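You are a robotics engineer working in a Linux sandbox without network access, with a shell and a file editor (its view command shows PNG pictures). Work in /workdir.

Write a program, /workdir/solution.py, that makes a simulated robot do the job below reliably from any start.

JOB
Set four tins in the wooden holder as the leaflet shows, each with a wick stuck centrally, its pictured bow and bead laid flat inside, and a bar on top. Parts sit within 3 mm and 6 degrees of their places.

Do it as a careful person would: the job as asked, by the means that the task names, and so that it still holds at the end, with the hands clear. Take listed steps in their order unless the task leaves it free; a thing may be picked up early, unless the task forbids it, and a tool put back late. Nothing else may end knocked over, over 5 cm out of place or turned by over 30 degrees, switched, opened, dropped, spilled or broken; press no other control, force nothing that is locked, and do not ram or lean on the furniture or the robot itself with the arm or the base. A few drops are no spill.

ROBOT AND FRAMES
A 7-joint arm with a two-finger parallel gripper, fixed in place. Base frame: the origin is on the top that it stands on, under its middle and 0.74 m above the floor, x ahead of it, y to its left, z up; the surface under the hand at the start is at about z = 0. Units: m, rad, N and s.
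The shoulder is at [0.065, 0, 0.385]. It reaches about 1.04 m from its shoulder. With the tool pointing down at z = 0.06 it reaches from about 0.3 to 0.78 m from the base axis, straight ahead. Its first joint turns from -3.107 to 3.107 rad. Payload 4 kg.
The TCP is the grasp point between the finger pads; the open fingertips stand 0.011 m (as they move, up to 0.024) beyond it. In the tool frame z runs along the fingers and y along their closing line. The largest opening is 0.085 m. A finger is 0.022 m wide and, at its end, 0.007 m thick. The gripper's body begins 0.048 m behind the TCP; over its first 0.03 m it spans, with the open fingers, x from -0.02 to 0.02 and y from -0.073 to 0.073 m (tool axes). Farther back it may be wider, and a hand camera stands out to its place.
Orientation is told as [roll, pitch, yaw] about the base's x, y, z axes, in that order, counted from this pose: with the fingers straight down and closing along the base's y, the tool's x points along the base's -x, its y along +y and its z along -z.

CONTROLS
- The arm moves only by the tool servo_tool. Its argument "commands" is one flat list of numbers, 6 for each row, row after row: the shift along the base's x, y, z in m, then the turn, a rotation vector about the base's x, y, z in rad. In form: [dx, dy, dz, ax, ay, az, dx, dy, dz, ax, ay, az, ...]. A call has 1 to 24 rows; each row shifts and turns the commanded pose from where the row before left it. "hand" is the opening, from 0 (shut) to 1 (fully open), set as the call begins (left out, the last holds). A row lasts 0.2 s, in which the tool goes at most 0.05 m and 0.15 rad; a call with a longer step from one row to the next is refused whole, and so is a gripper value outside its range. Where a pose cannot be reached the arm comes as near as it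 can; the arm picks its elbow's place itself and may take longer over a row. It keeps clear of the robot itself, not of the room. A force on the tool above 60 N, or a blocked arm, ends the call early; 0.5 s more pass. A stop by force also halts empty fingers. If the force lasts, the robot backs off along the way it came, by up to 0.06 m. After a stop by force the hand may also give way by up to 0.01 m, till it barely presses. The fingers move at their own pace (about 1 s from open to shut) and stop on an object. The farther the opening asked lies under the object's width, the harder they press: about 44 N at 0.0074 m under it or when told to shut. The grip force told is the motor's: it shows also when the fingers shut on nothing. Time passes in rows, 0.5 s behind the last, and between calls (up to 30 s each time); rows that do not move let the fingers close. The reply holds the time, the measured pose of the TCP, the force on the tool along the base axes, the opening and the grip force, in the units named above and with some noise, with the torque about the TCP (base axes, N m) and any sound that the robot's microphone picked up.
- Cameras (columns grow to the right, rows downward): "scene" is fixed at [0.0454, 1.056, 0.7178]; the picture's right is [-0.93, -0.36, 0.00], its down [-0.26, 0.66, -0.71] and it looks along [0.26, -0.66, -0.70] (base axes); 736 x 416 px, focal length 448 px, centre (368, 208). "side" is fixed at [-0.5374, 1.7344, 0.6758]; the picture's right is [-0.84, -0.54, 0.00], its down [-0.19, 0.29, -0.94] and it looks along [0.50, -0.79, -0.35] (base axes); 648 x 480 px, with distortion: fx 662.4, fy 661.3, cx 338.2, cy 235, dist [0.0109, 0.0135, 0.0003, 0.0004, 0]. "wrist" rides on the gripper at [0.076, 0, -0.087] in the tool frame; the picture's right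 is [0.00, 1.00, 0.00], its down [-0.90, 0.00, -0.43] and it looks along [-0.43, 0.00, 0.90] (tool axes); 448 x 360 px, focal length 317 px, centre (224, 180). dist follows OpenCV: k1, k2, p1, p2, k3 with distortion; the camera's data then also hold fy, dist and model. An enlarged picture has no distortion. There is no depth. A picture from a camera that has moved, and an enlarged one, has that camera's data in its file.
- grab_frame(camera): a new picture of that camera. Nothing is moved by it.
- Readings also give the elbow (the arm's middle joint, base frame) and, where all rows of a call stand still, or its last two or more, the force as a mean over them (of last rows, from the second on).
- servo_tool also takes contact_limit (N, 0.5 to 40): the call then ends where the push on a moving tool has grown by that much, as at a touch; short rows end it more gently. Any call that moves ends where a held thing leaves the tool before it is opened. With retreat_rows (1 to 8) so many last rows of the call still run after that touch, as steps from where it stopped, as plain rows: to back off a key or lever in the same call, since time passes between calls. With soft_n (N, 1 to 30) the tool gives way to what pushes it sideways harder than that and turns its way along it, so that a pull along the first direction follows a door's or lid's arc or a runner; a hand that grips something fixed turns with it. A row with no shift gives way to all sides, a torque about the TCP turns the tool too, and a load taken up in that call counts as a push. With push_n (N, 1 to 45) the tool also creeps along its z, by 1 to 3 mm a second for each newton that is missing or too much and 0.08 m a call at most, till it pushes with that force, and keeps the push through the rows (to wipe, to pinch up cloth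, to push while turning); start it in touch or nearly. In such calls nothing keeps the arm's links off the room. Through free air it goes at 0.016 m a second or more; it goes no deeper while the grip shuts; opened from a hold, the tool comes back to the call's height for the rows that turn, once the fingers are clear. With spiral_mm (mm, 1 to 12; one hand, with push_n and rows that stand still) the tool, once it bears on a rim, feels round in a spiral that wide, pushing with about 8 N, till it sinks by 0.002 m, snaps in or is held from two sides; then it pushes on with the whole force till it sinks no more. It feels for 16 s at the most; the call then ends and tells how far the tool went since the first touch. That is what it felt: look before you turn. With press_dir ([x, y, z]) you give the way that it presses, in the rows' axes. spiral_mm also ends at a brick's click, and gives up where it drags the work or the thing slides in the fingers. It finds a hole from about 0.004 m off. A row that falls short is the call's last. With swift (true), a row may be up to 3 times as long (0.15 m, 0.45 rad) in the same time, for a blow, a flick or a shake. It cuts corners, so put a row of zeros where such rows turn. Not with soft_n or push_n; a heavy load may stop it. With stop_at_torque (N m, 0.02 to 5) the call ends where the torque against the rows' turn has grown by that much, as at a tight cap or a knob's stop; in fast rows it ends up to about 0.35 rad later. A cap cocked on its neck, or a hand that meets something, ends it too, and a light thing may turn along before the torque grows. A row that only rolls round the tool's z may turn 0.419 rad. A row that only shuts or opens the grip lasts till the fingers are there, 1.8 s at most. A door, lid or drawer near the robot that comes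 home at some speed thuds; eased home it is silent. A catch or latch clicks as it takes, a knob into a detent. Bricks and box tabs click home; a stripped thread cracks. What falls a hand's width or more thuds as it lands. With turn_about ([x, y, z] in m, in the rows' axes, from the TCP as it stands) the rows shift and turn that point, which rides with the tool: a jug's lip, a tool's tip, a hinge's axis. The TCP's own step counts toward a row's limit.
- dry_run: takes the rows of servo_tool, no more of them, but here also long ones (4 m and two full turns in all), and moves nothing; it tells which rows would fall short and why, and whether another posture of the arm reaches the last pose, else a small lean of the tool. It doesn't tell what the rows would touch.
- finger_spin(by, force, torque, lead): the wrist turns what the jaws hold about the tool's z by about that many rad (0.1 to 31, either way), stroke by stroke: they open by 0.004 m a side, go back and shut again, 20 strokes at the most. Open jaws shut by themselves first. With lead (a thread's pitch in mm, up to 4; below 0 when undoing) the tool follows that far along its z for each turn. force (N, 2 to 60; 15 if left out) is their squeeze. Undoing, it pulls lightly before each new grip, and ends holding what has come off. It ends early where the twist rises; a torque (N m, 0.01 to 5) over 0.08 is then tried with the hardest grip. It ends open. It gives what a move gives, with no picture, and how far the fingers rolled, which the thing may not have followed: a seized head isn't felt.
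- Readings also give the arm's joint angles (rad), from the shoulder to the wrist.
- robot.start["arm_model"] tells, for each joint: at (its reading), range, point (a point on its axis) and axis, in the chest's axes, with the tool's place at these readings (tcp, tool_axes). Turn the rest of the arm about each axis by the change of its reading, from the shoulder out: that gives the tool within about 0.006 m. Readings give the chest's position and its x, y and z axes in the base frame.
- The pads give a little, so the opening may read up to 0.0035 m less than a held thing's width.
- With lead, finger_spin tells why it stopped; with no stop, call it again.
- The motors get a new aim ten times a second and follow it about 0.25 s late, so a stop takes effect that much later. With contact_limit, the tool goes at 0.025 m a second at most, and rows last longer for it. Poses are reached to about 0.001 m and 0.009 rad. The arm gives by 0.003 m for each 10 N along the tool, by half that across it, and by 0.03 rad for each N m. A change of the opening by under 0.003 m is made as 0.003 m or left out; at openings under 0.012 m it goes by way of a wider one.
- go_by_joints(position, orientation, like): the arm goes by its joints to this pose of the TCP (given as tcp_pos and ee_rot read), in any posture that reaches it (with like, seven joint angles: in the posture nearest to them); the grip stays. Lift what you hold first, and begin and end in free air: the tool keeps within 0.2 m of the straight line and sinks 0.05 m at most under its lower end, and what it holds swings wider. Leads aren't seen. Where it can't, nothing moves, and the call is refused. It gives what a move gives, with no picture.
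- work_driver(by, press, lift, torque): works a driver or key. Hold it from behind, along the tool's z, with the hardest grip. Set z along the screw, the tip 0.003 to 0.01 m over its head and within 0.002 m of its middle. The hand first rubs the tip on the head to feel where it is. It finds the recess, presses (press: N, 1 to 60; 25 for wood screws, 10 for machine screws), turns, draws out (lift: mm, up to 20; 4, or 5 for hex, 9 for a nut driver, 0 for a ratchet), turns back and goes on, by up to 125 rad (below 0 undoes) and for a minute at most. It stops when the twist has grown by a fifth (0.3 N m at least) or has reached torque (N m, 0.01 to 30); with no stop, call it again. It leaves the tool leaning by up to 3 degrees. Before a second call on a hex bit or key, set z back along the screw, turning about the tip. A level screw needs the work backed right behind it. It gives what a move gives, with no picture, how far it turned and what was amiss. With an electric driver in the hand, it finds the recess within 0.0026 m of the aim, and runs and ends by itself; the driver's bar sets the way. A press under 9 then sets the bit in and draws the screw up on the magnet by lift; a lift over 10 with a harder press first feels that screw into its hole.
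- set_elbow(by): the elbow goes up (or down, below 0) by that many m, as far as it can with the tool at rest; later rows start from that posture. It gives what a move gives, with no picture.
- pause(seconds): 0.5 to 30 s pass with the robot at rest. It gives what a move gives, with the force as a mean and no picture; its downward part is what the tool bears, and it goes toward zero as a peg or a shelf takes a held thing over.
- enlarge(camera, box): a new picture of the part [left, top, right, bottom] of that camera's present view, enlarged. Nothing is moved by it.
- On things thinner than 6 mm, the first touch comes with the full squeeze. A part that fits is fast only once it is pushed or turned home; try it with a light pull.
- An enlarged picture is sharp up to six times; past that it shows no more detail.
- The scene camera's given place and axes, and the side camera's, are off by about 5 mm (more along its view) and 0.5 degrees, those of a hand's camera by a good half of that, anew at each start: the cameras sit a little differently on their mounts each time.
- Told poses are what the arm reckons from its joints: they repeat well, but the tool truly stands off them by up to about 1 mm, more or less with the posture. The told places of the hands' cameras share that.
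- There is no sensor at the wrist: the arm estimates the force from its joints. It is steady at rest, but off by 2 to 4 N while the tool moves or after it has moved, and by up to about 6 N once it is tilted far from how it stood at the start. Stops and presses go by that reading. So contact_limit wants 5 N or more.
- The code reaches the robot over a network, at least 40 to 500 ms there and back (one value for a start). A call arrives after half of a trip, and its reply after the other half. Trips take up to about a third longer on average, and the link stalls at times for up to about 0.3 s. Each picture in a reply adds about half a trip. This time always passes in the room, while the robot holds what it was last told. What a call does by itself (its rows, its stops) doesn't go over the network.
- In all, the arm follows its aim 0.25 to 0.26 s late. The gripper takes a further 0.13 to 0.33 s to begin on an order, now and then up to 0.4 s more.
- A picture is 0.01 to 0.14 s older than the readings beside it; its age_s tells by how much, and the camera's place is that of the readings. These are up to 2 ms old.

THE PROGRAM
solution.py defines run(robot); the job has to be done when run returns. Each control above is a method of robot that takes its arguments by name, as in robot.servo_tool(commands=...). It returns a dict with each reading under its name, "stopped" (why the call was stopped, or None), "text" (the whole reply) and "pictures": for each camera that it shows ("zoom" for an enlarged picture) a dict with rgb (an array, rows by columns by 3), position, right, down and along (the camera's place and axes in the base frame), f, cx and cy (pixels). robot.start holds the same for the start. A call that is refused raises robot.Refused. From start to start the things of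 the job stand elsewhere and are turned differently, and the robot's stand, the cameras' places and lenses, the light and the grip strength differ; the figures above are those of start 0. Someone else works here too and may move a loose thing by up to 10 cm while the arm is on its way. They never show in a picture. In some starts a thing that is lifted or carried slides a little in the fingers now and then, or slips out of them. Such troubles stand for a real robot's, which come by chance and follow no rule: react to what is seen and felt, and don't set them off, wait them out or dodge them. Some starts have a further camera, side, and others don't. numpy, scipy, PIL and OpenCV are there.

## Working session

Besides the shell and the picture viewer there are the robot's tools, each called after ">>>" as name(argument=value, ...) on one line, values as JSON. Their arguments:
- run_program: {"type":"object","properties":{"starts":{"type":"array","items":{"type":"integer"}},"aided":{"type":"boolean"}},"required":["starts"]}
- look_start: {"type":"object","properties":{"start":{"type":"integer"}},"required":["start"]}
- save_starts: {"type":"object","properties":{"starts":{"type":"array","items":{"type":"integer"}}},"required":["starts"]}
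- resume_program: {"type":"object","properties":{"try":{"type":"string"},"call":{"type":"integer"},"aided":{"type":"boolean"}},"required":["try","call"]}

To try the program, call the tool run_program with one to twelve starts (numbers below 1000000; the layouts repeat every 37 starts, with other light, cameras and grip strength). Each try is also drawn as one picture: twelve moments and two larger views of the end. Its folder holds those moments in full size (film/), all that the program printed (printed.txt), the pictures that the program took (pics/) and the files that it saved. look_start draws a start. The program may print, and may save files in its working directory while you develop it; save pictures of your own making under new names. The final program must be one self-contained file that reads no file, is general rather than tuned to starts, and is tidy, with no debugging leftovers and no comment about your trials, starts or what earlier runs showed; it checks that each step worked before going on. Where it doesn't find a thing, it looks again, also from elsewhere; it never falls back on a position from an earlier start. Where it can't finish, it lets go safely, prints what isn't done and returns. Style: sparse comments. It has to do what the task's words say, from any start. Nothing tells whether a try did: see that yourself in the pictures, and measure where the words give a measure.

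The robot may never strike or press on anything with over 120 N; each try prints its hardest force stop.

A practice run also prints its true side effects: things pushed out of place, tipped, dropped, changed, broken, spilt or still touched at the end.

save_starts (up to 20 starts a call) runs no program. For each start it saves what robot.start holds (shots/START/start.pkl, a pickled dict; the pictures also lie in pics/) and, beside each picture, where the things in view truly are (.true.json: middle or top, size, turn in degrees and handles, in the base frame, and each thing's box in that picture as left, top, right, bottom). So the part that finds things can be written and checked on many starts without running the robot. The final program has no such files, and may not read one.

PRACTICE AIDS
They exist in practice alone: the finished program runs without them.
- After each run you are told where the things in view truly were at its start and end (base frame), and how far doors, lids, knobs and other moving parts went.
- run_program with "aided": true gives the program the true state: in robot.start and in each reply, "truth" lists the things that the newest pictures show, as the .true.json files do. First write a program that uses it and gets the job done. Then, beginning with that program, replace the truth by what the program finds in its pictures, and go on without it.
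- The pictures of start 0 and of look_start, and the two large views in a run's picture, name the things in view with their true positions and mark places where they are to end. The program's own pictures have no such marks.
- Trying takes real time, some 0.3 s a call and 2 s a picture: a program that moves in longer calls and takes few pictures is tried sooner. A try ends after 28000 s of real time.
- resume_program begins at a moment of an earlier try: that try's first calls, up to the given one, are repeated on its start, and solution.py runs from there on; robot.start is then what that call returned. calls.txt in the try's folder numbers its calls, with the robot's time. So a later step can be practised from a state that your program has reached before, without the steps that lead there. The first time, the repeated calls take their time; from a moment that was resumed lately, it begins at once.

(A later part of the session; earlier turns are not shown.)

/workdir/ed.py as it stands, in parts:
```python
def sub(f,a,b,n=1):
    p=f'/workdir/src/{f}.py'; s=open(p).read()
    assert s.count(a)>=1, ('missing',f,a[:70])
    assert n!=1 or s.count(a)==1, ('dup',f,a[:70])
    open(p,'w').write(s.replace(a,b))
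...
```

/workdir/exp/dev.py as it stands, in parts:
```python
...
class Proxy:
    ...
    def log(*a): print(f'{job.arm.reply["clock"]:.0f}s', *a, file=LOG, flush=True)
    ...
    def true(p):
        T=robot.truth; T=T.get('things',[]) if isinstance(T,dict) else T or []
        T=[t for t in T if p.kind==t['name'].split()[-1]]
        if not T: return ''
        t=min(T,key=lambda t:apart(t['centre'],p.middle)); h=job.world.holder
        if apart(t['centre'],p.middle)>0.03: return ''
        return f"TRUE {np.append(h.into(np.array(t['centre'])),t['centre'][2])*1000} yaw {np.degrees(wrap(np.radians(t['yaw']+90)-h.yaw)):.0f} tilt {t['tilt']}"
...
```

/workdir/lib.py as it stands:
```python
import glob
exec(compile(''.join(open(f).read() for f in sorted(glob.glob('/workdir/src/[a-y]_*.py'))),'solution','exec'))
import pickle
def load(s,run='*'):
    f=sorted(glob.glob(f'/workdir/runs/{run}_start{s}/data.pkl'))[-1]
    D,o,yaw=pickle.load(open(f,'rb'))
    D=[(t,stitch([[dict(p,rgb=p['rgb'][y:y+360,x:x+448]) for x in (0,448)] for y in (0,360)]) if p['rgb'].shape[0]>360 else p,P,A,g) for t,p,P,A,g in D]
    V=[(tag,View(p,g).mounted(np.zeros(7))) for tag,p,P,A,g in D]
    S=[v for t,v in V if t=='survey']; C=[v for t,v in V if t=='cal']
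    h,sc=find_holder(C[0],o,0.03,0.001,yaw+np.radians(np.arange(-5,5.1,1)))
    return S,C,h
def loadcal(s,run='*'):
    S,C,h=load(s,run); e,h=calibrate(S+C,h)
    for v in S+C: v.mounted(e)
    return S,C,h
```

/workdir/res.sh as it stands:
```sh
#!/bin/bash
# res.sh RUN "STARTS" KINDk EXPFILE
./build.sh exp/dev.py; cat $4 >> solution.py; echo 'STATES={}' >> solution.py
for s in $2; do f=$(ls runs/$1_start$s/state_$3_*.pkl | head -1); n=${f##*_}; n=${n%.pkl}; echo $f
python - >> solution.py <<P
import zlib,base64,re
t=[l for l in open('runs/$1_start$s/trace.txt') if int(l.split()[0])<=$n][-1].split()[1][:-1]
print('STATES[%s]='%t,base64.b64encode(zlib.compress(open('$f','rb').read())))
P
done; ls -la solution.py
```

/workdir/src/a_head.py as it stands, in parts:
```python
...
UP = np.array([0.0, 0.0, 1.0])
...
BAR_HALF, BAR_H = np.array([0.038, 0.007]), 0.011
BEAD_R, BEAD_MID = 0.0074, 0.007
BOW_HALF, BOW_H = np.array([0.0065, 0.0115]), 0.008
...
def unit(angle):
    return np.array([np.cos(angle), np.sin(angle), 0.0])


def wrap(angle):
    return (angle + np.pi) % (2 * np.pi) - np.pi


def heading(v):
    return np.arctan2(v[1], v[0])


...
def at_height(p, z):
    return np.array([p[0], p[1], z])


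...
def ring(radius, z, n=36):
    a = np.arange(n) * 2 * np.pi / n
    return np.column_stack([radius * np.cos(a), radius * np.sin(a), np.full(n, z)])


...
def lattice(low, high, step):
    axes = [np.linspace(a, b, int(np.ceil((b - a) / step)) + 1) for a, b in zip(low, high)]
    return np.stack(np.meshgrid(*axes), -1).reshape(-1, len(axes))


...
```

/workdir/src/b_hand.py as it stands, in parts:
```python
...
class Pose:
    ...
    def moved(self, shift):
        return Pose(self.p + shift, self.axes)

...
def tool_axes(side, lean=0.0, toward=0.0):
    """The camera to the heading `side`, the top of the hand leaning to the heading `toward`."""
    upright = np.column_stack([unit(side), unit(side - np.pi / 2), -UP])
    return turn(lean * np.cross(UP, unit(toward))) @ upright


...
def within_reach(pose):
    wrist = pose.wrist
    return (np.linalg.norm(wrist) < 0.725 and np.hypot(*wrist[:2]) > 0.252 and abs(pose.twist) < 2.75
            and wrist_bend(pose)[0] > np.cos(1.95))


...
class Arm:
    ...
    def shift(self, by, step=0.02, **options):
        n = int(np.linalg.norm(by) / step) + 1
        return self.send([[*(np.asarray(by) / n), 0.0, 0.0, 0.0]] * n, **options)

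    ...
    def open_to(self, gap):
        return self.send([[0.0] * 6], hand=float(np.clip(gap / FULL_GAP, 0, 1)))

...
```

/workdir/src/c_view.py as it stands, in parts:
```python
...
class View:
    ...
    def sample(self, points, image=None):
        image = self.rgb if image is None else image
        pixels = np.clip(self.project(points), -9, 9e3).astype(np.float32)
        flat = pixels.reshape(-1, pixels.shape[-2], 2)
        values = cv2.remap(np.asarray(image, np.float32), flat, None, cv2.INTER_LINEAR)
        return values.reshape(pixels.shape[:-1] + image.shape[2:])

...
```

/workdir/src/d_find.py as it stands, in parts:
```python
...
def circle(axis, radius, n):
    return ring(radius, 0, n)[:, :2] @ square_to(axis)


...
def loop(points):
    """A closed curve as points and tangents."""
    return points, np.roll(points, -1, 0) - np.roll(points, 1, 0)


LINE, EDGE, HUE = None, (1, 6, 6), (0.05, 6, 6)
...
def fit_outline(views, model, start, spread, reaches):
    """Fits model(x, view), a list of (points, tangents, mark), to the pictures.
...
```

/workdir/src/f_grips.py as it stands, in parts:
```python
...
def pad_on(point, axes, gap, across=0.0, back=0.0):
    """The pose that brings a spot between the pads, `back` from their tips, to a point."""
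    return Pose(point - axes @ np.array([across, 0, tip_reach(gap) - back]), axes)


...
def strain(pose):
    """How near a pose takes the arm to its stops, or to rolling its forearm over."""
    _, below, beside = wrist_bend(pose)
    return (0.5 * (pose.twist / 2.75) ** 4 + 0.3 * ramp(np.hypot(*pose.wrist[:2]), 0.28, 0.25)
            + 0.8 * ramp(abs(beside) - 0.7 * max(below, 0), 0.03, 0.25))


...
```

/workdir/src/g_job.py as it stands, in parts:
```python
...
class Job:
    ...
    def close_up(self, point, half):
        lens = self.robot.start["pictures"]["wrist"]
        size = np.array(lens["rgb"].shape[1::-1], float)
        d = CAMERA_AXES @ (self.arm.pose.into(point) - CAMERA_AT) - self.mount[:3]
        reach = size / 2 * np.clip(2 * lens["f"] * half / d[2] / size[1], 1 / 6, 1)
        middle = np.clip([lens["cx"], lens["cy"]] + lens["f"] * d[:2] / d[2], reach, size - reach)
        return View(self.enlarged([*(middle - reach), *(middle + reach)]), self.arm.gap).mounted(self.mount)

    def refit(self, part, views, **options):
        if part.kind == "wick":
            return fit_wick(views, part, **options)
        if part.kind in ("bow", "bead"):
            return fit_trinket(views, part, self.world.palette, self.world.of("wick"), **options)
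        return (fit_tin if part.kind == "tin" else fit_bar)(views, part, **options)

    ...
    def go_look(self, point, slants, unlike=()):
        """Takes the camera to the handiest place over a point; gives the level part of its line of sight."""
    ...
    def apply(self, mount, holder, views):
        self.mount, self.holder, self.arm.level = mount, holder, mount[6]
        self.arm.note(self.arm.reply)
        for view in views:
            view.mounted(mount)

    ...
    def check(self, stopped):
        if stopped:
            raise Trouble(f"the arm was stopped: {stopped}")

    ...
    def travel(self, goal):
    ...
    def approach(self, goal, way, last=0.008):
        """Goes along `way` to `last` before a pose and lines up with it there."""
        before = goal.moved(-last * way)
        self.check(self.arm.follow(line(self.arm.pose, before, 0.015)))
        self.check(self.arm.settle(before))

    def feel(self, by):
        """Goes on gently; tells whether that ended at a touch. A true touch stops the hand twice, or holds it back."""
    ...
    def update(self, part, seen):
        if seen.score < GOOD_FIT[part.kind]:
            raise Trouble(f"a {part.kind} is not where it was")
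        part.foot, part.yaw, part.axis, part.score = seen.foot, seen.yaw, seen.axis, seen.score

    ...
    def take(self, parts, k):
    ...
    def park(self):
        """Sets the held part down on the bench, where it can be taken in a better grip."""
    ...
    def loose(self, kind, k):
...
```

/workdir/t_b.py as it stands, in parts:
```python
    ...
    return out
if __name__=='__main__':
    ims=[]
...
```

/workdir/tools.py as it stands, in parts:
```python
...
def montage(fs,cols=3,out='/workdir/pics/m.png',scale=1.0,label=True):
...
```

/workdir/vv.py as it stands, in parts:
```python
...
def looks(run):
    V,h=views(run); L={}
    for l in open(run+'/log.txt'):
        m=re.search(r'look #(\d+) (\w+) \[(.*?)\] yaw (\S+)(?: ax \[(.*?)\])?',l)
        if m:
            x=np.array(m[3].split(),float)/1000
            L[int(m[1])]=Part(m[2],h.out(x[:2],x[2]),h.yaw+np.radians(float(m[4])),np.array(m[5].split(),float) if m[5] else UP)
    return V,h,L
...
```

View /workdir/pics/m.png

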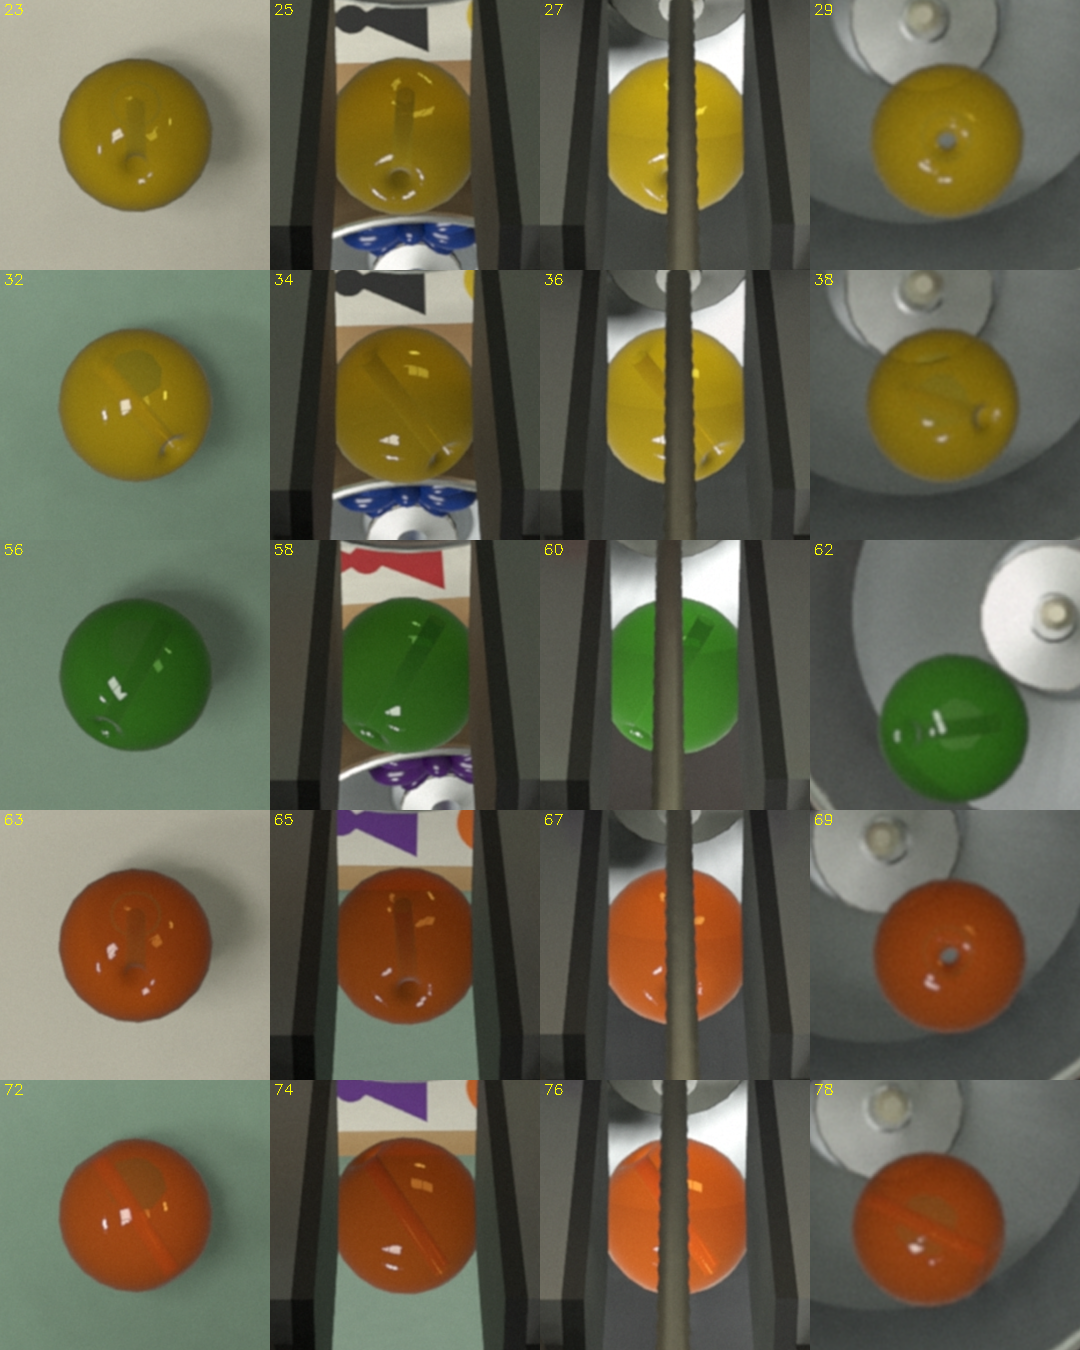

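```bash
cd /workdir && grep -A7 "W regrip" runs/064_start3/log.txt | grep -vE "^--|PLAN|took" | cut -c1-130 | tr -s ' ' | head -40; t=$(grep "W regrip" runs/064_start3/log.txt | sed -n 3p | cut -ds -f1); awk -v t=$t '{s=$2+0; if (s>=t && s<t+22) print}' runs/064_start3/trace.txt | tr -s ' ' | sed 's/ q \[[^]]*\]//' | cut -c1-150
```

```text
924s W regrip False 0.0164 0.014
932s feel [ 0.1 -0.04 -10.3 ] False z 31.6 F [ 1.1 1.2 -0.7]
936s parked
940s look #8 bead [-160.1 40.82 0. ] yaw 90.0 sc 0.96 d [-0.1 0.82] 0.0 
943s feel [ -0.58 -0.1 -14.29] False z 30.2 F [ 0. 0.2 -0.5]
953s look #9 tin [-46.46 42.61 6. ] yaw -0.0 sc 0.99 d [-0.21 -0.04] 0.0 
983s W regrip False 0.0172 0.014
992s feel [ -0.12 -0.17 -10.5 ] False z 31.5 F [ 1. 1. -0.7]
996s parked
999s look #16 bead [-159.78 41.33 0. ] yaw 90.0 sc 0.95 d [0.22 1.33] 0.0 
1005s feel [ 0.13 -0.39 -13.69] False z 30.5 F [ 0.8 2. -0.3]
1017s look #17 tin [-46.4 43.31 6. ] yaw -0.0 sc 1.00 d [0.01 0.2 ] 0.0 
1090s W regrip False 0.0176 0.0136
1098s feel [ 0.48 0.33 -10.1 ] False z 32.9 F [ 0.6 0.8 -0.4]
1104s parked
1108s look #31 bead [-157.37 18.15 0. ] yaw 90.0 sc 0.93 d [ 2.63 -1.85] 0.0 
1112s look #32 bead [-157.5 18.09 0. ] yaw 90.0 sc 0.93 d [-0.13 -0.06] 0.0 
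1116s feel [ 0.21 -0.23 -13.59] False z 30.1 F [ 0.8 0.2 -0.5]
1200s W regrip False 0.0176 0.014
1206s feel [ -0.16 0.43 -10.2 ] False z 31.1 F [0.2 0.3 0.3]
1210s parked
1214s look #47 bead [ 140.05 -120.12 0. ] yaw 30.0 sc 0.94 d [ 0.05 -0.12] 0.0 
1218s feel [ 0.1 0.41 -13.79] False z 29.7 F [ 0.4 0. -1.4]
1226s look #48 tin [ 45.99 -43.27 6. ] yaw -0.0 sc 0.98 d [-0.11 0.16] 0.0 
1261s W regrip False 0.0172 0.0144
1266s feel [ -0.35 -0.25 -10.3 ] False z 31.4 F [ 0.5 1.1 -2. ]
1273s parked
1277s look #55 bead [ 136.24 -122.15 0. ] yaw 30.0 sc 0.95 d [-3.76 -2.15] 0.0 
1280s look #56 bead [ 136.11 -122.11 0. ] yaw 30.0 sc 0.94 d [-0.13 0.04] 0.0 
1285s feel [ 0.26 0.32 -13.49] False z 30.2 F [-0.3 0.9 -0.7]
1367s W regrip False 0.0168 0.0136
1376s feel [ 0.18 -0.14 -9.5 ] False z 32.3 F [ 0.9 0.8 -1.3]
1380s parked
1387s look #71 bead [-157.43 -26.09 0. ] yaw 90.0 sc 0.94 d [ 2.57 13.91] 0.0 
1390s look #72 bead [-157.29 -25.9 0. ] yaw 90.0 sc 0.93 d [0.14 0.19] 0.0 
1394s feel [ 0.03 0.19 -14.29] False z 30.4 F [0.9 1. 0.5]
160 1090s servo 8 [ 0. 0. 70. 0. 0. 0.] -> [325. 493. 110.7] [ -5. 111. 3089.] F [ 0. 1. -3.] 0.0136 
161 1095s servo 20 [-198.1 -16.3 -52.4 24. 23.7 1572.5] -> [126.6 476.1 58. ] [ -3. 110. -1618.] F [ 1. 2. -1.] 0.0136 
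162 1096s servo 2 [ 0.3 0.6 -14.7 1.1 1.9 -3.2] -> [126.4 476.4 43.4] [ -5. 115. -1618.] F [ 1. 2. -1.] 0.0136 
163 1098s servo 4 [ 0.5 0.3 -10.1 0. 0. 0. ] -> [127.3 476.8 33.2] [ -5. 115. -1620.] F [ 1. 1. -0.] 0.0136 
164 1099s servo 1 [0. 0. 0. 0. 0. 0.] -> [127.3 476.9 33.5] [ -5. 115. -1618.] F [ 1. 1. -0.] 0.0156 
165 1100s servo 1 [0. 0. 0. 0. 0. 0.] -> [127.3 476.9 33.4] [ -5. 115. -1618.] F [ 0. 1. -0.] 0.0156 
166 1102s servo 1 [0. 0. 0. 0. 0. 0.] -> [127.4 477.3 33.4] [ -5. 115. -1618.] F [ 0. -0. -1.] 0.0188 
167 1102s servo 1 [0. 0. 0. 0. 0. 0.] -> [127.6 477.4 33.3] [ -5. 115. -1618.] F [ 0. -0. -1.] 0.0188 
168 1104s servo 6 [-0. -7.5 64.6 0. 0. 0. ] -> [127.4 469.5 98.3] [ -5. 117. -1620.] F [ 1. 2. -2.] 0.0188 
170 1106s servo 1 [0. 0. 0. 0. 0. 0.] -> [127.5 469.5 98.3] [ -5. 115. -1620.] F [ 0. 2. -2.] 0.0216 
171 1108s servo 8 [ 0.6 8.9 -2.8 -114.8 12.9 -212.4] -> [127.4 479.1 95.6] [ 3. 1. -1831.] F [ 0. 1. -1.] 0.0216 
174 1110s servo 1 [0. 0. 0. 0. 0. 0.] -> [127.5 479.2 95.8] [ 3. 1. -1831.] F [ 0. 1. -1.] 0.0216 
```

```bash
cd /workdir && cat > t_bore.py <<'E'
from vv import *
def band(view, centre, axis):
    sight=(centre-view.position)/np.linalg.norm(centre-view.position)
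    across=np.cross(axis,sight); across/=np.linalg.norm(across)
    s,t=np.linspace(-0.0058,0.0058,30),np.arange(-8,9)*0.0002
    tone=view.sample(centre+s[:,None,None]*axis+t[:,None]*across,view.tone)
    inner,left,right=tone[:,6:11].mean(1),tone[:,:2].mean(1),tone[:,-2:].mean(1)
    a,b=(np.median((inner-x).reshape(3,10,3),1) for x in (left,right))
    return np.sqrt(np.maximum((a*b)@[1,2,2],0)).mean()
if __name__=='__main__':
  V,h,L=looks('runs/064_start3'); ims=[]
  for k in (0,8,16,23,31,32,39,47,55,56,63,70,71,72):
    v,c=V[k],L[k].middle
    sight=(c-v.position)/np.linalg.norm(c-v.position); e=np.array([v.axes[0]-sight*(v.axes[0]@sight),v.axes[1]-sight*(v.axes[1]@sight)]); e/=np.linalg.norm(e,axis=1,keepdims=True)
    A=np.radians(np.arange(0,180,3)); S=np.array([band(v,c,np.cos(a)*e[0]+np.sin(a)*e[1]) for a in A])
    b=S.argmax(); far=abs(wrap(2*(A-A[b])))>0.7
    print(k,np.degrees(A[b]).round(),S[b].round(3),S[far].max().round(3),np.median(S).round(3))
    g=c+np.linspace(-.009,.009,200)[None,:,None]*e[0]+np.linspace(-.009,.009,200)[:,None,None]*e[1]
    t=v.sample(g,v.tone); t=t-cv2.GaussianBlur(t,(0,0),12)
    im=np.uint8(np.clip(128+t*900,0,255)); cv2.putText(im,str(k),(3,14),0,.5,(0,255,255)); ims.append(im)
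  montage(ims,7)
E
python t_bore.py
```

```text
0 102.0 0.07 0.06 0.035
8 102.0 0.062 0.057 0.035
16 75.0 0.059 0.058 0.033
23 72.0 0.134 0.126 0.037
31 45.0 0.109 0.093 0.046
32 156.0 0.101 0.097 0.037
39 66.0 0.195 0.17 0.067
47 72.0 0.171 0.154 0.032
55 138.0 0.122 0.071 0.015
56 138.0 0.095 0.053 0.012
63 153.0 0.151 0.144 0.03
70 126.0 0.154 0.134 0.022
71 57.0 0.159 0.069 0.027
72 60.0 0.15 0.073 0.033
```

View /workdir/pics/m.png

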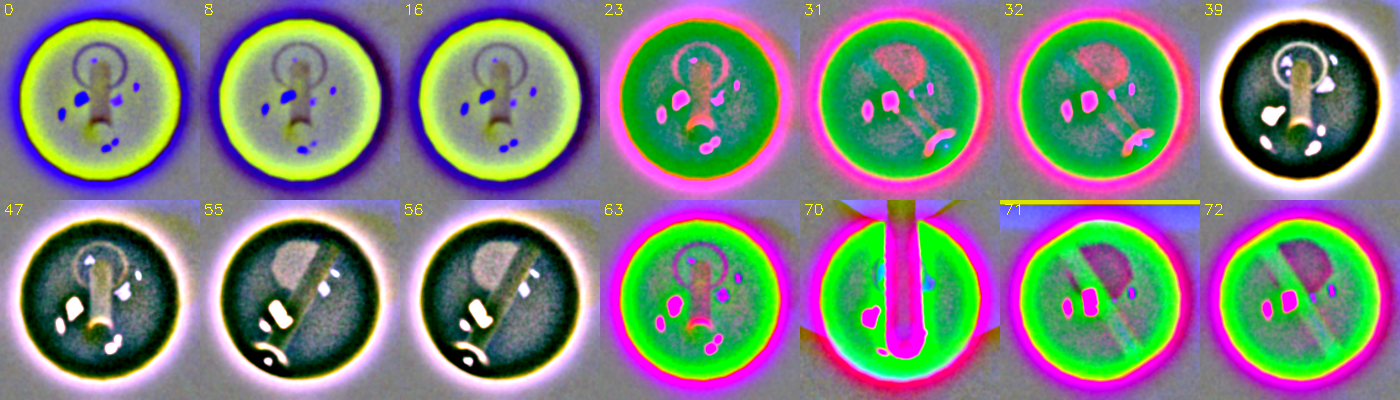

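```bash
cd /workdir && cat ed.py && cat >> src/d_find.py <<'E'


def fit_bore(sights):
    """The direction of a bead's hole, from (view, middle) pairs: its wall shows as two straight edges."""
    tilts = lattice((-1.6, -1.6), (1.6, 1.6), 0.04)
    axes = Rotation.from_rotvec(np.c_[tilts, 0 * tilts[:, 0]][np.linalg.norm(tilts, axis=1) < np.pi / 2]).apply(UP)
    merits = 0.0
    for view, middle in sights:
        scale = view.scale(middle)
        tone = cv2.GaussianBlur(view.tone, (0, 0), 0.00012 * scale)
        slopes = (np.gradient(tone, axis=1) + 1j * np.gradient(tone, axis=0)) * 0.001 * scale
        grain = (slopes ** 2).sum(-1) / ((abs(slopes) ** 2).sum(-1) + 0.07 ** 2)
        across = np.cross(axes, (middle - view.position) / np.linalg.norm(middle - view.position))
        shown = np.linalg.norm(across, axis=1, keepdims=True) + 1e-6
        across, spots = across / shown, np.linspace(-0.0052, 0.0052, 27)
        normals = (across @ view.axes[:2].T @ [1, 1j])[:, None] ** 2
        for side in (BORE_R, -BORE_R):
            points = middle + side * across[:, None] + spots[:, None] * axes[:, None]
            seen = view.sample(points, np.dstack([grain.real, grain.imag])) @ [1, 1j]
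            merits = merits + (shown * (seen * normals.conj()).real).mean(1)
    return axes[np.argmax(merits)]
E
python - <<'E'
from ed import *
sub('a_head','BEAD_R, BEAD_MID = 0.0074, 0.007','BEAD_R, BEAD_MID, BORE_R = 0.0074, 0.007, 0.0009')
E
cat > exp/r1.py <<'E'
def bore(self,bead):
    views,ways=[],[]
    for _ in range(3):
        ways.append(self.go_look(bead.middle,(-25,25,-15,15,0),ways)); views.append(self.close_up(bead.middle,0.02))
    self.update(bead,self.refit(bead,views))
    b=fit_bore([(v,self.refit(bead,[v]).middle) for v in views])
    LOGF('  W bore tilt',round(np.degrees(np.arccos(b[2]))),'to',round(np.degrees(heading(b))),'at',bead.foot*1000,self.true(bead)[-22:])
    return b
def roll(self,bead,by):
    arm=self.arm; way=by/np.linalg.norm(by); top=bead.foot+2*BEAD_R*UP
    poses=[pad_on(top-by/2,tool_axes(heading(by)+flip),0.0) for flip in (0,np.pi)]
    start=min(poses,key=lambda pose: strain(pose)+0.05*abs(pose.twist-arm.twist)+9*(not within_reach(pose)))
    arm.open_to(0.0); self.travel(start.moved(0.02*UP)); self.approach(start,-UP,0.004)
    t=self.feel(-0.008*UP); z=arm.pose.p[2]-start.p[2]
    self.check(arm.shift(-0.0006*UP)); p=arm.pose.p
    self.check(arm.shift(2*by,0.002)); LOGF('  W roll',by*1000,t,round(z*1000,1),(arm.pose.p-p)*1000,arm.force)
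    self.check(arm.shift(0.003*UP,0.001)); self.check(arm.shift(0.03*UP))
    bead.foot=bead.foot+by; arm.open_to(0.04)
def experiment(job,log):
    globals()['LOGF']=log; rng=np.random.default_rng(1)
    for k in range(4):
        job.take(job.loose('bead',k),None); b=job.held; job.park()
        for n in range(2):
            roll(job,b,unit(rng.uniform(0,6.28))*rng.uniform(0.004,0.012))
            for i in range(5):
                a=bore(job,b)
                if a[2]>np.cos(0.2): break
                roll(job,b,-unit(heading(a))*np.arccos(a[2])*0.0072)
E
./res.sh 043 "2 3 8" bead0 exp/r1.py
```

```text
def sub(f,a,b,n=1):
    p=f'/workdir/src/{f}.py'; s=open(p).read()
    assert s.count(a)>=1, ('missing',f,a[:70])
    assert n!=1 or s.count(a)==1, ('dup',f,a[:70])
    open(p,'w').write(s.replace(a,b))
def fn(f,name,new):
    """replace def/class block by name"""
    import re
    p=f'/workdir/src/{f}.py'; L=open(p).read().split('\n')
    idx=[i for i,l in enumerate(L) if re.match(r'\s*(def|class) '+name+r'\b',l)]
    assert len(idx)==1,(name,idx)
    i=idx[0]; ind=len(L[i])-len(L[i].lstrip()); j=i+1
    while j<len(L) and (not L[j].strip() or len(L[j])-len(L[j].lstrip())>ind): j+=1
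    while not L[j-1].strip(): j-=1
    if not new.strip():
        while j<len(L) and not L[j].strip(): j+=1
        L[i:j]=[]
    else: L[i:j]=new.strip('\n').split('\n')
    open(p,'w').write('\n'.join(L))
runs/043_start2/state_bead0_578.pkl
runs/043_start3/state_bead0_582.pkl
runs/043_start8/state_bead0_565.pkl
-rw-r--r-- 1 agent agent 1610128 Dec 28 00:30 solution.py
```

>>> resume_program(try="043_start3", call=582, aided=true)

```text
start 3: the program ran to its end; ended at 1546 s after 425 calls; force stops 0; side effects: none; picture: runs/065_start3/film.png
truly, at the start (base frame, m): unwicked tin middle [0.12, 0.551, 0.013], turned -132.0 degrees; tabbed wick middle [0.37, 0.138, 0.027], turned 128.0 degrees; puffy black bow middle [0.292, 0.302, 0.008], turned -86.0 degrees; large yellow bead middle [0.245, 0.261, 0.011], turned -96.0 degrees; wick bar middle [0.38, 0.756, 0.006], turned -162.0 degrees; unwicked tin middle [0.225, 0.766, 0.013], turned 167.0 degrees; tabbed wick middle [0.174, 0.402, 0.027], turned 73.0 degrees; puffy red bow middle [0.209, 0.31, 0.008], turned -111.0 degrees; large green bead middle [0.329, 0.252, 0.011], turned -96.0 degrees; wick bar middle [0.405, 0.669, 0.006], turned -27.0 degrees; unwicked tin middle [0.305, 0.59, 0.013], turned 101.0 degrees; tabbed wick middle [0.148, 0.476, 0.027], turned -62.0 degrees; puffy blue bow middle [0.334, 0.298, 0.008], turned -96.0 degrees; large pink bead middle [0.204, 0.265, 0.011], turned -96.0 degrees; wick bar middle [0.448, 0.555, 0.006], turned -121.0 degrees; unwicked tin middle [0.108, 0.66, 0.013], turned 0.0 degrees
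truly, at the end (base frame, m): unwicked tin middle [0.332, 0.493, 0.019], turned -162.0 degrees; tabbed wick middle [0.33, 0.493, 0.035], turned -170.0 degrees; puffy black bow middle [0.344, 0.493, 0.013], turned -90.0 degrees; large yellow bead middle [0.132, 0.413, 0.007], turned 47.0 degrees; wick bar middle [0.38, 0.756, 0.006], turned -162.0 degrees; unwicked tin middle [0.24, 0.408, 0.019], turned 153.0 degrees; tabbed wick middle [0.33, 0.407, 0.035], turned 86.0 degrees; puffy red bow middle [0.344, 0.408, 0.013], turned -90.0 degrees; large green bead middle [0.425, 0.292, 0.007], turned -104.0 degrees; wick bar middle [0.405, 0.669, 0.006], turned -27.0 degrees; unwicked tin middle [0.332, 0.407, 0.019], turned 100.0 degrees; tabbed wick middle [0.238, 0.408, 0.035], turned -47.0 degrees; puffy blue bow middle [0.251, 0.494, 0.013], turned -90.0 degrees; large pink bead middle [0.092, 0.348, 0.007], turned 1.0 degrees; wick bar middle [0.448, 0.555, 0.006], turned -121.0 degrees; unwicked tin middle [0.239, 0.493, 0.019], turned -16.0 degrees
Stopping: a bead is not where it was
Not done: bead 1, bead 2, bead 3, bead 4, bar 1, bar 2, bar 3, bar 4
real 236
```

```bash
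cd /workdir && ./last
```

```text
runs/065_start3
912s W roll [-11.57 -0.84 0. ] True -1.6 [-23.5 -0.6 -0.1] [1.3 0.4 1. ]
926s W bore tilt 81 to -15 at [112.02 365.83 0. ] 7. ] yaw 1 tilt 108
945s W roll [-9.79 2.59 -0. ] True -2.1 [-19. 5.4 0.5] [0.6 0.4 1.1]
959s W bore tilt 55 to 73 at [102.78 368.1 0. ] 7. ] yaw 20 tilt 180
970s W roll [-2.02 -6.62 -0. ] True -1.6 [ -4.7 -13.3 0.1] [1.3 3.6 2.3]
983s W bore tilt 90 to 58 at [ 95.98 355.86 0. ] 7. ] yaw 77 tilt 71
999s W roll [-6.05 -9.5 -0. ] True -2.2 [-11.2 -19.3 0.8] [-0.2 1.9 1.8]
1013s W bore tilt 0 to 0 at [ 92.12 347.61 0. ] 7. ] yaw 98 tilt 0
1027s W roll [7.16 9.12 0. ] True -1.6 [14.1 17.8 0.2] [-0.9 1. 2. ]
1041s W bore tilt 69 to 56 at [ 96.47 355.83 0. ] 7. ] yaw 65 tilt 73
1057s W roll [-4.9 -7.2 -0. ] True -2.1 [-10.7 -15.2 0.4] [ 1.8 -0.1 0.3]
1070s W bore tilt 0 to 0 at [ 91.62 348.15 0. ] 7. ] yaw 91 tilt 0
1110s W roll [-2.79 6.84 0. ] True -1.4 [-5.8 13.6 0. ] [-1. 0.6 2.4]
1123s W bore tilt 72 to -50 at [121.9 423.98 0. ] 7. ] yaw 177 tilt 111
1138s W roll [-5.76 6.91 -0. ] True -2.1 [-11.9 13.9 0.4] [2.2 0. 1.8]
1151s W bore tilt 25 to -146 at [116.27 431.2 0. ] . ] yaw -159 tilt 180
1163s W roll [ 2.59 1.73 -0. ] True -1.4 [4.4 3.9 0.5] [ 0. -0.4 0.7]
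1176s W bore tilt 46 to -127 at [112.67 426.68 0. ] 7. ] yaw 159 tilt 147
1188s W roll [ 3.46 4.61 -0. ] False -2.1 [7.1 8.5 0.4] [-0.8 -1.1 8.5]
1202s W bore tilt 34 to -132 at [115.12 430.63 0. ] 7. ] yaw 160 tilt 180
1217s W roll [ 2.88 3.17 -0. ] True -1.5 [ 6.6 6.3 -0.2] [0.1 1.3 0.5]
1231s W bore tilt 80 to 70 at [118.06 434.38 0. ] 7. ] yaw 163 tilt 142
1245s W roll [-3.46 -9.5 -0. ] True -1.5 [ -5.9 -18. -0.2] [-0.1 2.6 1.6]
1264s W roll [ 3.39 -6.43 0. ] True -1.3 [ 6.6 -12.9 0. ] [0.2 0.3 1.3]
1278s W bore tilt 72 to 99 at [129.65 421.65 0. ] 7. ] yaw 114 tilt 71
1292s W roll [ 1.44 -8.93 -0. ] True -1.9 [ 3.4 -18.1 0.2] [-0.3 -0.8 0.7]
1305s W bore tilt 0 to 0 at [132.34 413.02 0. ] 7. ] yaw 137 tilt 0
1342s W roll [-4.02 -1.29 0. ] True -1.5 [-8.4 -3.2 -0.1] [1.3 0.5 2.2]
1355s W bore tilt 41 to -161 at [420.91 289.63 0. ] 7. ] yaw -13 tilt 38
1370s W roll [ 4.9 1.73 -0. ] True -1.6 [9.1 3.2 0.3] [-0.5 1. 1.8]
1383s W bore tilt 0 to 0 at [425.62 291.59 0. ] 7. ] yaw -16 tilt 0
1396s W roll [ 0.16 -8.3 0. ] True -1.7 [ -0.4 -16.7 0. ] [0.5 0.5 0.8]
1409s W bore tilt 29 to -72 at [426.17 287.81 0. ] 7. ] yaw -20 tilt 32
1422s W roll [-1.15 3.46 -0. ] True -1.7 [-2.5 6.7 0.6] [0. 0.5 1.5]
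1436s W bore tilt 0 to 0 at [425.59 292.17 0. ] 7. ] yaw -14 tilt 0
1474s W roll [-4.94 9.05 0. ] True -1.7 [-10.1 17.2 -0.4] [ 1.4 -0.2 -1. ]
1487s W bore tilt 70 to 122 at [420.2 238.83 0. ] 
1502s W roll [ 4.61 -7.49 -0. ] True -2.1 [ 9.3 -15.5 0.4] [ 1.7 -0.4 2.5]
1515s W bore tilt 0 to 0 at [425.17 230.64 0. ] 
1530s W roll [-2.5 7.21 0. ] True -1.5 [-5.8 14.1 0.2] [ 0.2 -0.7 0.2]
!! Stopping: a bead is not where it was
!! Not done: bead 1, bead 2, bead 3, bead 4, bar 1, bar 2, bar 3, bar 4
!! real 236
```

```bash
cd /workdir && cat > t_bore.py <<'E'
from vv import *
V,h,L=looks('runs/065_start3')
# index the three-view sets
sets=[];n=0;idx=-1
lines=open('runs/065_start3/log.txt').read().split('\n')
for l in lines:
    m=re.search(r'look #(\d+)',l)
    if m: idx=int(m[1])
    m=re.search(r'W bore tilt (\d+) to (\S+) at \[(.*?)\](.*)',l)
    if m:
        t=re.search(r'tilt (\d+)',m[4]); foot=np.array(m[3].split(),float)/1000
        sets.append((list(range(idx+1,idx+4)),foot,int(t[1]) if t else None,int(m[1]),int(m[2]))); idx+=3
def enh(v,c,out=170):
    sight=(c-v.position)/np.linalg.norm(c-v.position); e=np.array([v.axes[0]-sight*(v.axes[0]@sight),v.axes[1]-sight*(v.axes[1]@sight)]); e/=np.linalg.norm(e,axis=1,keepdims=True)
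    a=np.linspace(-.0085,.0085,out); g=c+a[None,:,None]*e[0]+a[:,None,None]*e[1]
    t=v.sample(g,v.tone); m=np.float32(np.hypot(a[None],a[:,None])<0.0066)[...,None]*np.ones(3,np.float32)
    t=(t-cv2.GaussianBlur(t*m,(0,0),12)/(cv2.GaussianBlur(m,(0,0),12)+1e-6))*m
    return np.uint8(np.clip(128+t*900,0,255)), np.uint8(v.sample(g)[...,::-1])
if __name__=='__main__':
  ims=[]
  for ks,foot,t,et,ea in sets:
    if t in (108,180,111,147,142) or (t==0 and len(ims)>38):
      for k in ks:
        for im in enh(V[k],foot+0.0072*UP):
            im=im.copy(); cv2.putText(im,f'{k} t{t}',(3,14),0,.45,(255,255,255)); ims.append(im)
  montage(ims[:48],6)
E
python t_bore.py
```

```text
(no output)
```

View /workdir/pics/m.png

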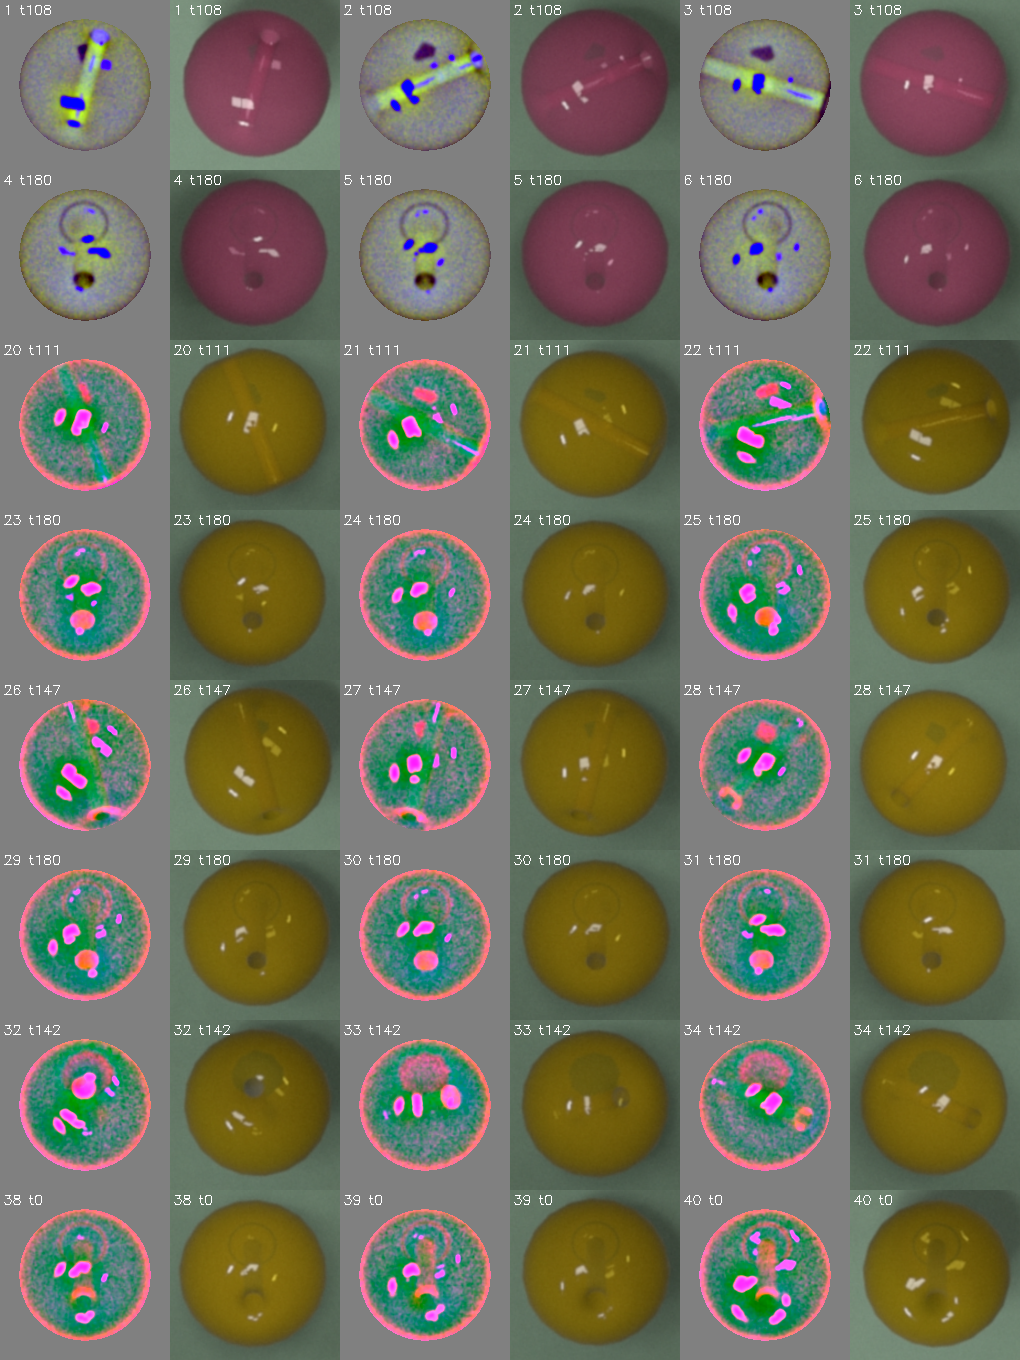

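```bash
cd /workdir && cat > t_bore2.py <<'E'
from t_bore import *
BORE_R=0.0009
def grain_of(view,middle):
    scale = view.scale(middle)
    tone = cv2.GaussianBlur(view.tone, (0, 0), 0.00012 * scale)
    slopes = (np.gradient(tone, axis=1) + 1j * np.gradient(tone, axis=0)) * 0.001 * scale
    grain = (slopes ** 2).sum(-1) / ((abs(slopes) ** 2).sum(-1) + EPS ** 2)
    return np.dstack([grain.real, grain.imag])
def along(view,grain,points,tangents):
    t=tangents@view.axes[:2].T@[1,1j]
    return -((view.sample(points,grain)@[1,1j])*(t**2/(abs(t)+1e-9)).conj()).real
def merits(sights,MR,MS):
    tilts = lattice((-1.6, -1.6), (1.6, 1.6), 0.04)
    spins = Rotation.from_rotvec(np.c_[tilts, 0 * tilts[:, 0]][np.linalg.norm(tilts, axis=1) < np.pi / 2]).as_matrix()
    axes=spins[:,:,2]; B=M=0
    for view,middle in sights:
        g=grain_of(view,middle); sight=(middle - view.position) / np.linalg.norm(middle - view.position)
        across=np.cross(axes,sight); across/=np.linalg.norm(across,axis=1,keepdims=True)+1e-9
        spots=np.linspace(-0.0052, 0.0052, 27)
        for side in (BORE_R,-BORE_R):
            B=B+along(view,g,middle + side * across[:, None] + spots[:, None] * axes[:, None],axes[:,None]).mean(1)
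        p,t=loop(ring(MR,MS,20)); t=t/np.linalg.norm(t,axis=1,keepdims=True)
        M=M+along(view,g,middle+p@spins.transpose(0,2,1),t@spins.transpose(0,2,1)).mean(1)*(axes@sight<-0.3)
    return axes,B,M
from lib import *
import sys
pal=None
EPS=0.07
run='runs/065_start3'
import pickle
W=None
def mids(ks,foot):
    out=[]
    for k in ks:
        v=V[k]; rim,t=loop(circle((v.position-foot)/np.linalg.norm(v.position-foot),BEAD_R-0.0002,60))
        x,s=fit_outline([v],lambda x,view:[(at_height(x,0.007)+rim,t,EDGE)],foot[:2],np.array([.003,.003]),(0.0015,0.001,0.0007))
        out.append((v,at_height(x,0.007)))
    return out
S=[mids(ks,foot) for ks,foot,*_ in sets]
for EPS,MR,MS,w in ((0.07,0.001,0.0068,0.6),(0.04,0.001,0.0068,0.6),(0.04,0.001,0.0068,1.0)):
  print(EPS,MR,MS,w)
  for s,(ks,foot,t,et,ea) in zip(S,sets):
    axes,B,M=merits(s,MR,MS); i=np.argmax(B+w*M); a=axes[i]; far=abs(axes@a)<np.cos(0.35)
    print(f'   true {t} was {et},{ea} now {np.degrees(np.arccos(a[2])):.0f},{np.degrees(heading(a)):.0f} B {B[i]:.2f} M {M[i]:.2f} next {(B+w*M)[far].max():.2f}')
E
python t_bore2.py
```

```text
0.07 0.001 0.0068 0.6
   true 108 was 81,-15 now 70,-11 B 2.22 M 1.08 next 2.39
   true 180 was 55,73 now 2,90 B 0.08 M 2.19 next 1.18
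   true 71 was 90,58 now 80,59 B 2.29 M 0.37 next 2.27
   true 0 was 0,0 now 0,0 B 1.01 M 0.72 next 1.38
   true 73 was 69,56 now 72,55 B 2.11 M 0.40 next 1.92
   true 0 was 0,0 now 0,0 B 0.92 M 0.82 next 1.18
   true 111 was 72,-50 now 65,-45 B 1.63 M 0.95 next 1.90
   true 180 was 25,-146 now 48,-145 B 0.81 M 0.95 next 1.36
   true 147 was 46,-127 now 89,72 B 1.10 M 1.27 next 1.84
   true 180 was 34,-132 now 2,90 B 0.29 M 2.24 next 1.17
   true 142 was 80,70 now 80,70 B 0.62 M 1.02 next 1.12
   true 71 was 72,99 now 79,100 B 1.53 M 1.17 next 1.79
   true 0 was 0,0 now 2,-180 B 1.21 M 1.48 next 1.57
   true 38 was 41,-161 now 44,-159 B 2.64 M 0.15 next 1.95
   true 0 was 0,0 now 2,-180 B 1.48 M 1.40 next 1.60
   true 32 was 29,-72 now 30,-67 B 2.32 M 0.97 next 2.58
   true 0 was 0,0 now 0,0 B 1.57 M 1.13 next 1.57
   true None was 70,122 now 66,119 B 2.15 M 0.54 next 2.15
   true None was 0,0 now 0,0 B 1.37 M 0.98 next 1.46
0.04 0.001 0.0068 0.6
   true 108 was 81,-15 now 70,-11 B 2.53 M 1.10 next 2.72
   true 180 was 55,73 now 2,90 B 0.12 M 2.24 next 1.31
   true 71 was 90,58 now 76,61 B 2.69 M 0.37 next 2.61
   true 0 was 0,0 now 65,58 B 1.05 M 0.77 next 1.51
   true 73 was 69,56 now 72,55 B 2.44 M 0.41 next 2.26
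   true 0 was 0,0 now 0,0 B 0.99 M 0.80 next 1.24
   true 111 was 72,-50 now 65,-45 B 1.77 M 0.96 next 2.05
   true 180 was 25,-146 now 44,-145 B 0.83 M 1.00 next 1.40
   true 147 was 46,-127 now 89,72 B 1.23 M 1.29 next 2.00
   true 180 was 34,-132 now 2,90 B 0.33 M 2.24 next 1.22
   true 142 was 80,70 now 80,70 B 0.62 M 1.06 next 1.15
   true 71 was 72,99 now 79,100 B 1.71 M 1.19 next 1.91
   true 0 was 0,0 now 2,-180 B 1.23 M 1.54 next 1.60
   true 38 was 41,-161 now 44,-159 B 2.81 M 0.16 next 2.05
   true 0 was 0,0 now 2,-180 B 1.52 M 1.45 next 1.64
   true 32 was 29,-72 now 29,-72 B 2.62 M 0.67 next 2.75
   true 0 was 0,0 now 0,0 B 1.60 M 1.13 next 1.61
   true None was 70,122 now 66,119 B 2.30 M 0.54 next 2.33
   true None was 0,0 now 0,0 B 1.42 M 0.97 next 1.49
0.04 0.001 0.0068 1.0
   true 108 was 81,-15 now 70,-11 B 2.53 M 1.10 next 2.81
   true 180 was 55,73 now 3,135 B 0.08 M 2.29 next 1.59
   true 71 was 90,58 now 80,59 B 2.64 M 0.43 next 2.78
   true 0 was 0,0 now 2,-180 B 0.93 M 0.95 next 1.82
   true 73 was 69,56 now 72,55 B 2.44 M 0.41 next 2.26
   true 0 was 0,0 now 0,0 B 0.99 M 0.80 next 1.51
   true 111 was 72,-50 now 65,-45 B 1.77 M 0.96 next 2.26
   true 180 was 25,-146 now 2,90 B 0.16 M 2.06 next 1.84
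   true 147 was 46,-127 now 89,72 B 1.23 M 1.29 next 2.44
   true 180 was 34,-132 now 2,90 B 0.33 M 2.24 next 1.58
   true 142 was 80,70 now 36,50 B 0.09 M 1.77 next 1.68
   true 71 was 72,99 now 79,100 B 1.71 M 1.19 next 2.42
   true 0 was 0,0 now 2,-180 B 1.23 M 1.54 next 2.10
   true 38 was 41,-161 now 49,-158 B 2.64 M 0.39 next 2.80
   true 0 was 0,0 now 2,-180 B 1.52 M 1.45 next 2.00
   true 32 was 29,-72 now 30,-67 B 2.44 M 0.97 next 2.91
   true 0 was 0,0 now 0,0 B 1.60 M 1.13 next 2.05
   true None was 70,122 now 66,119 B 2.30 M 0.54 next 2.44
   true None was 0,0 now 2,-180 B 1.31 M 1.14 next 1.89
```

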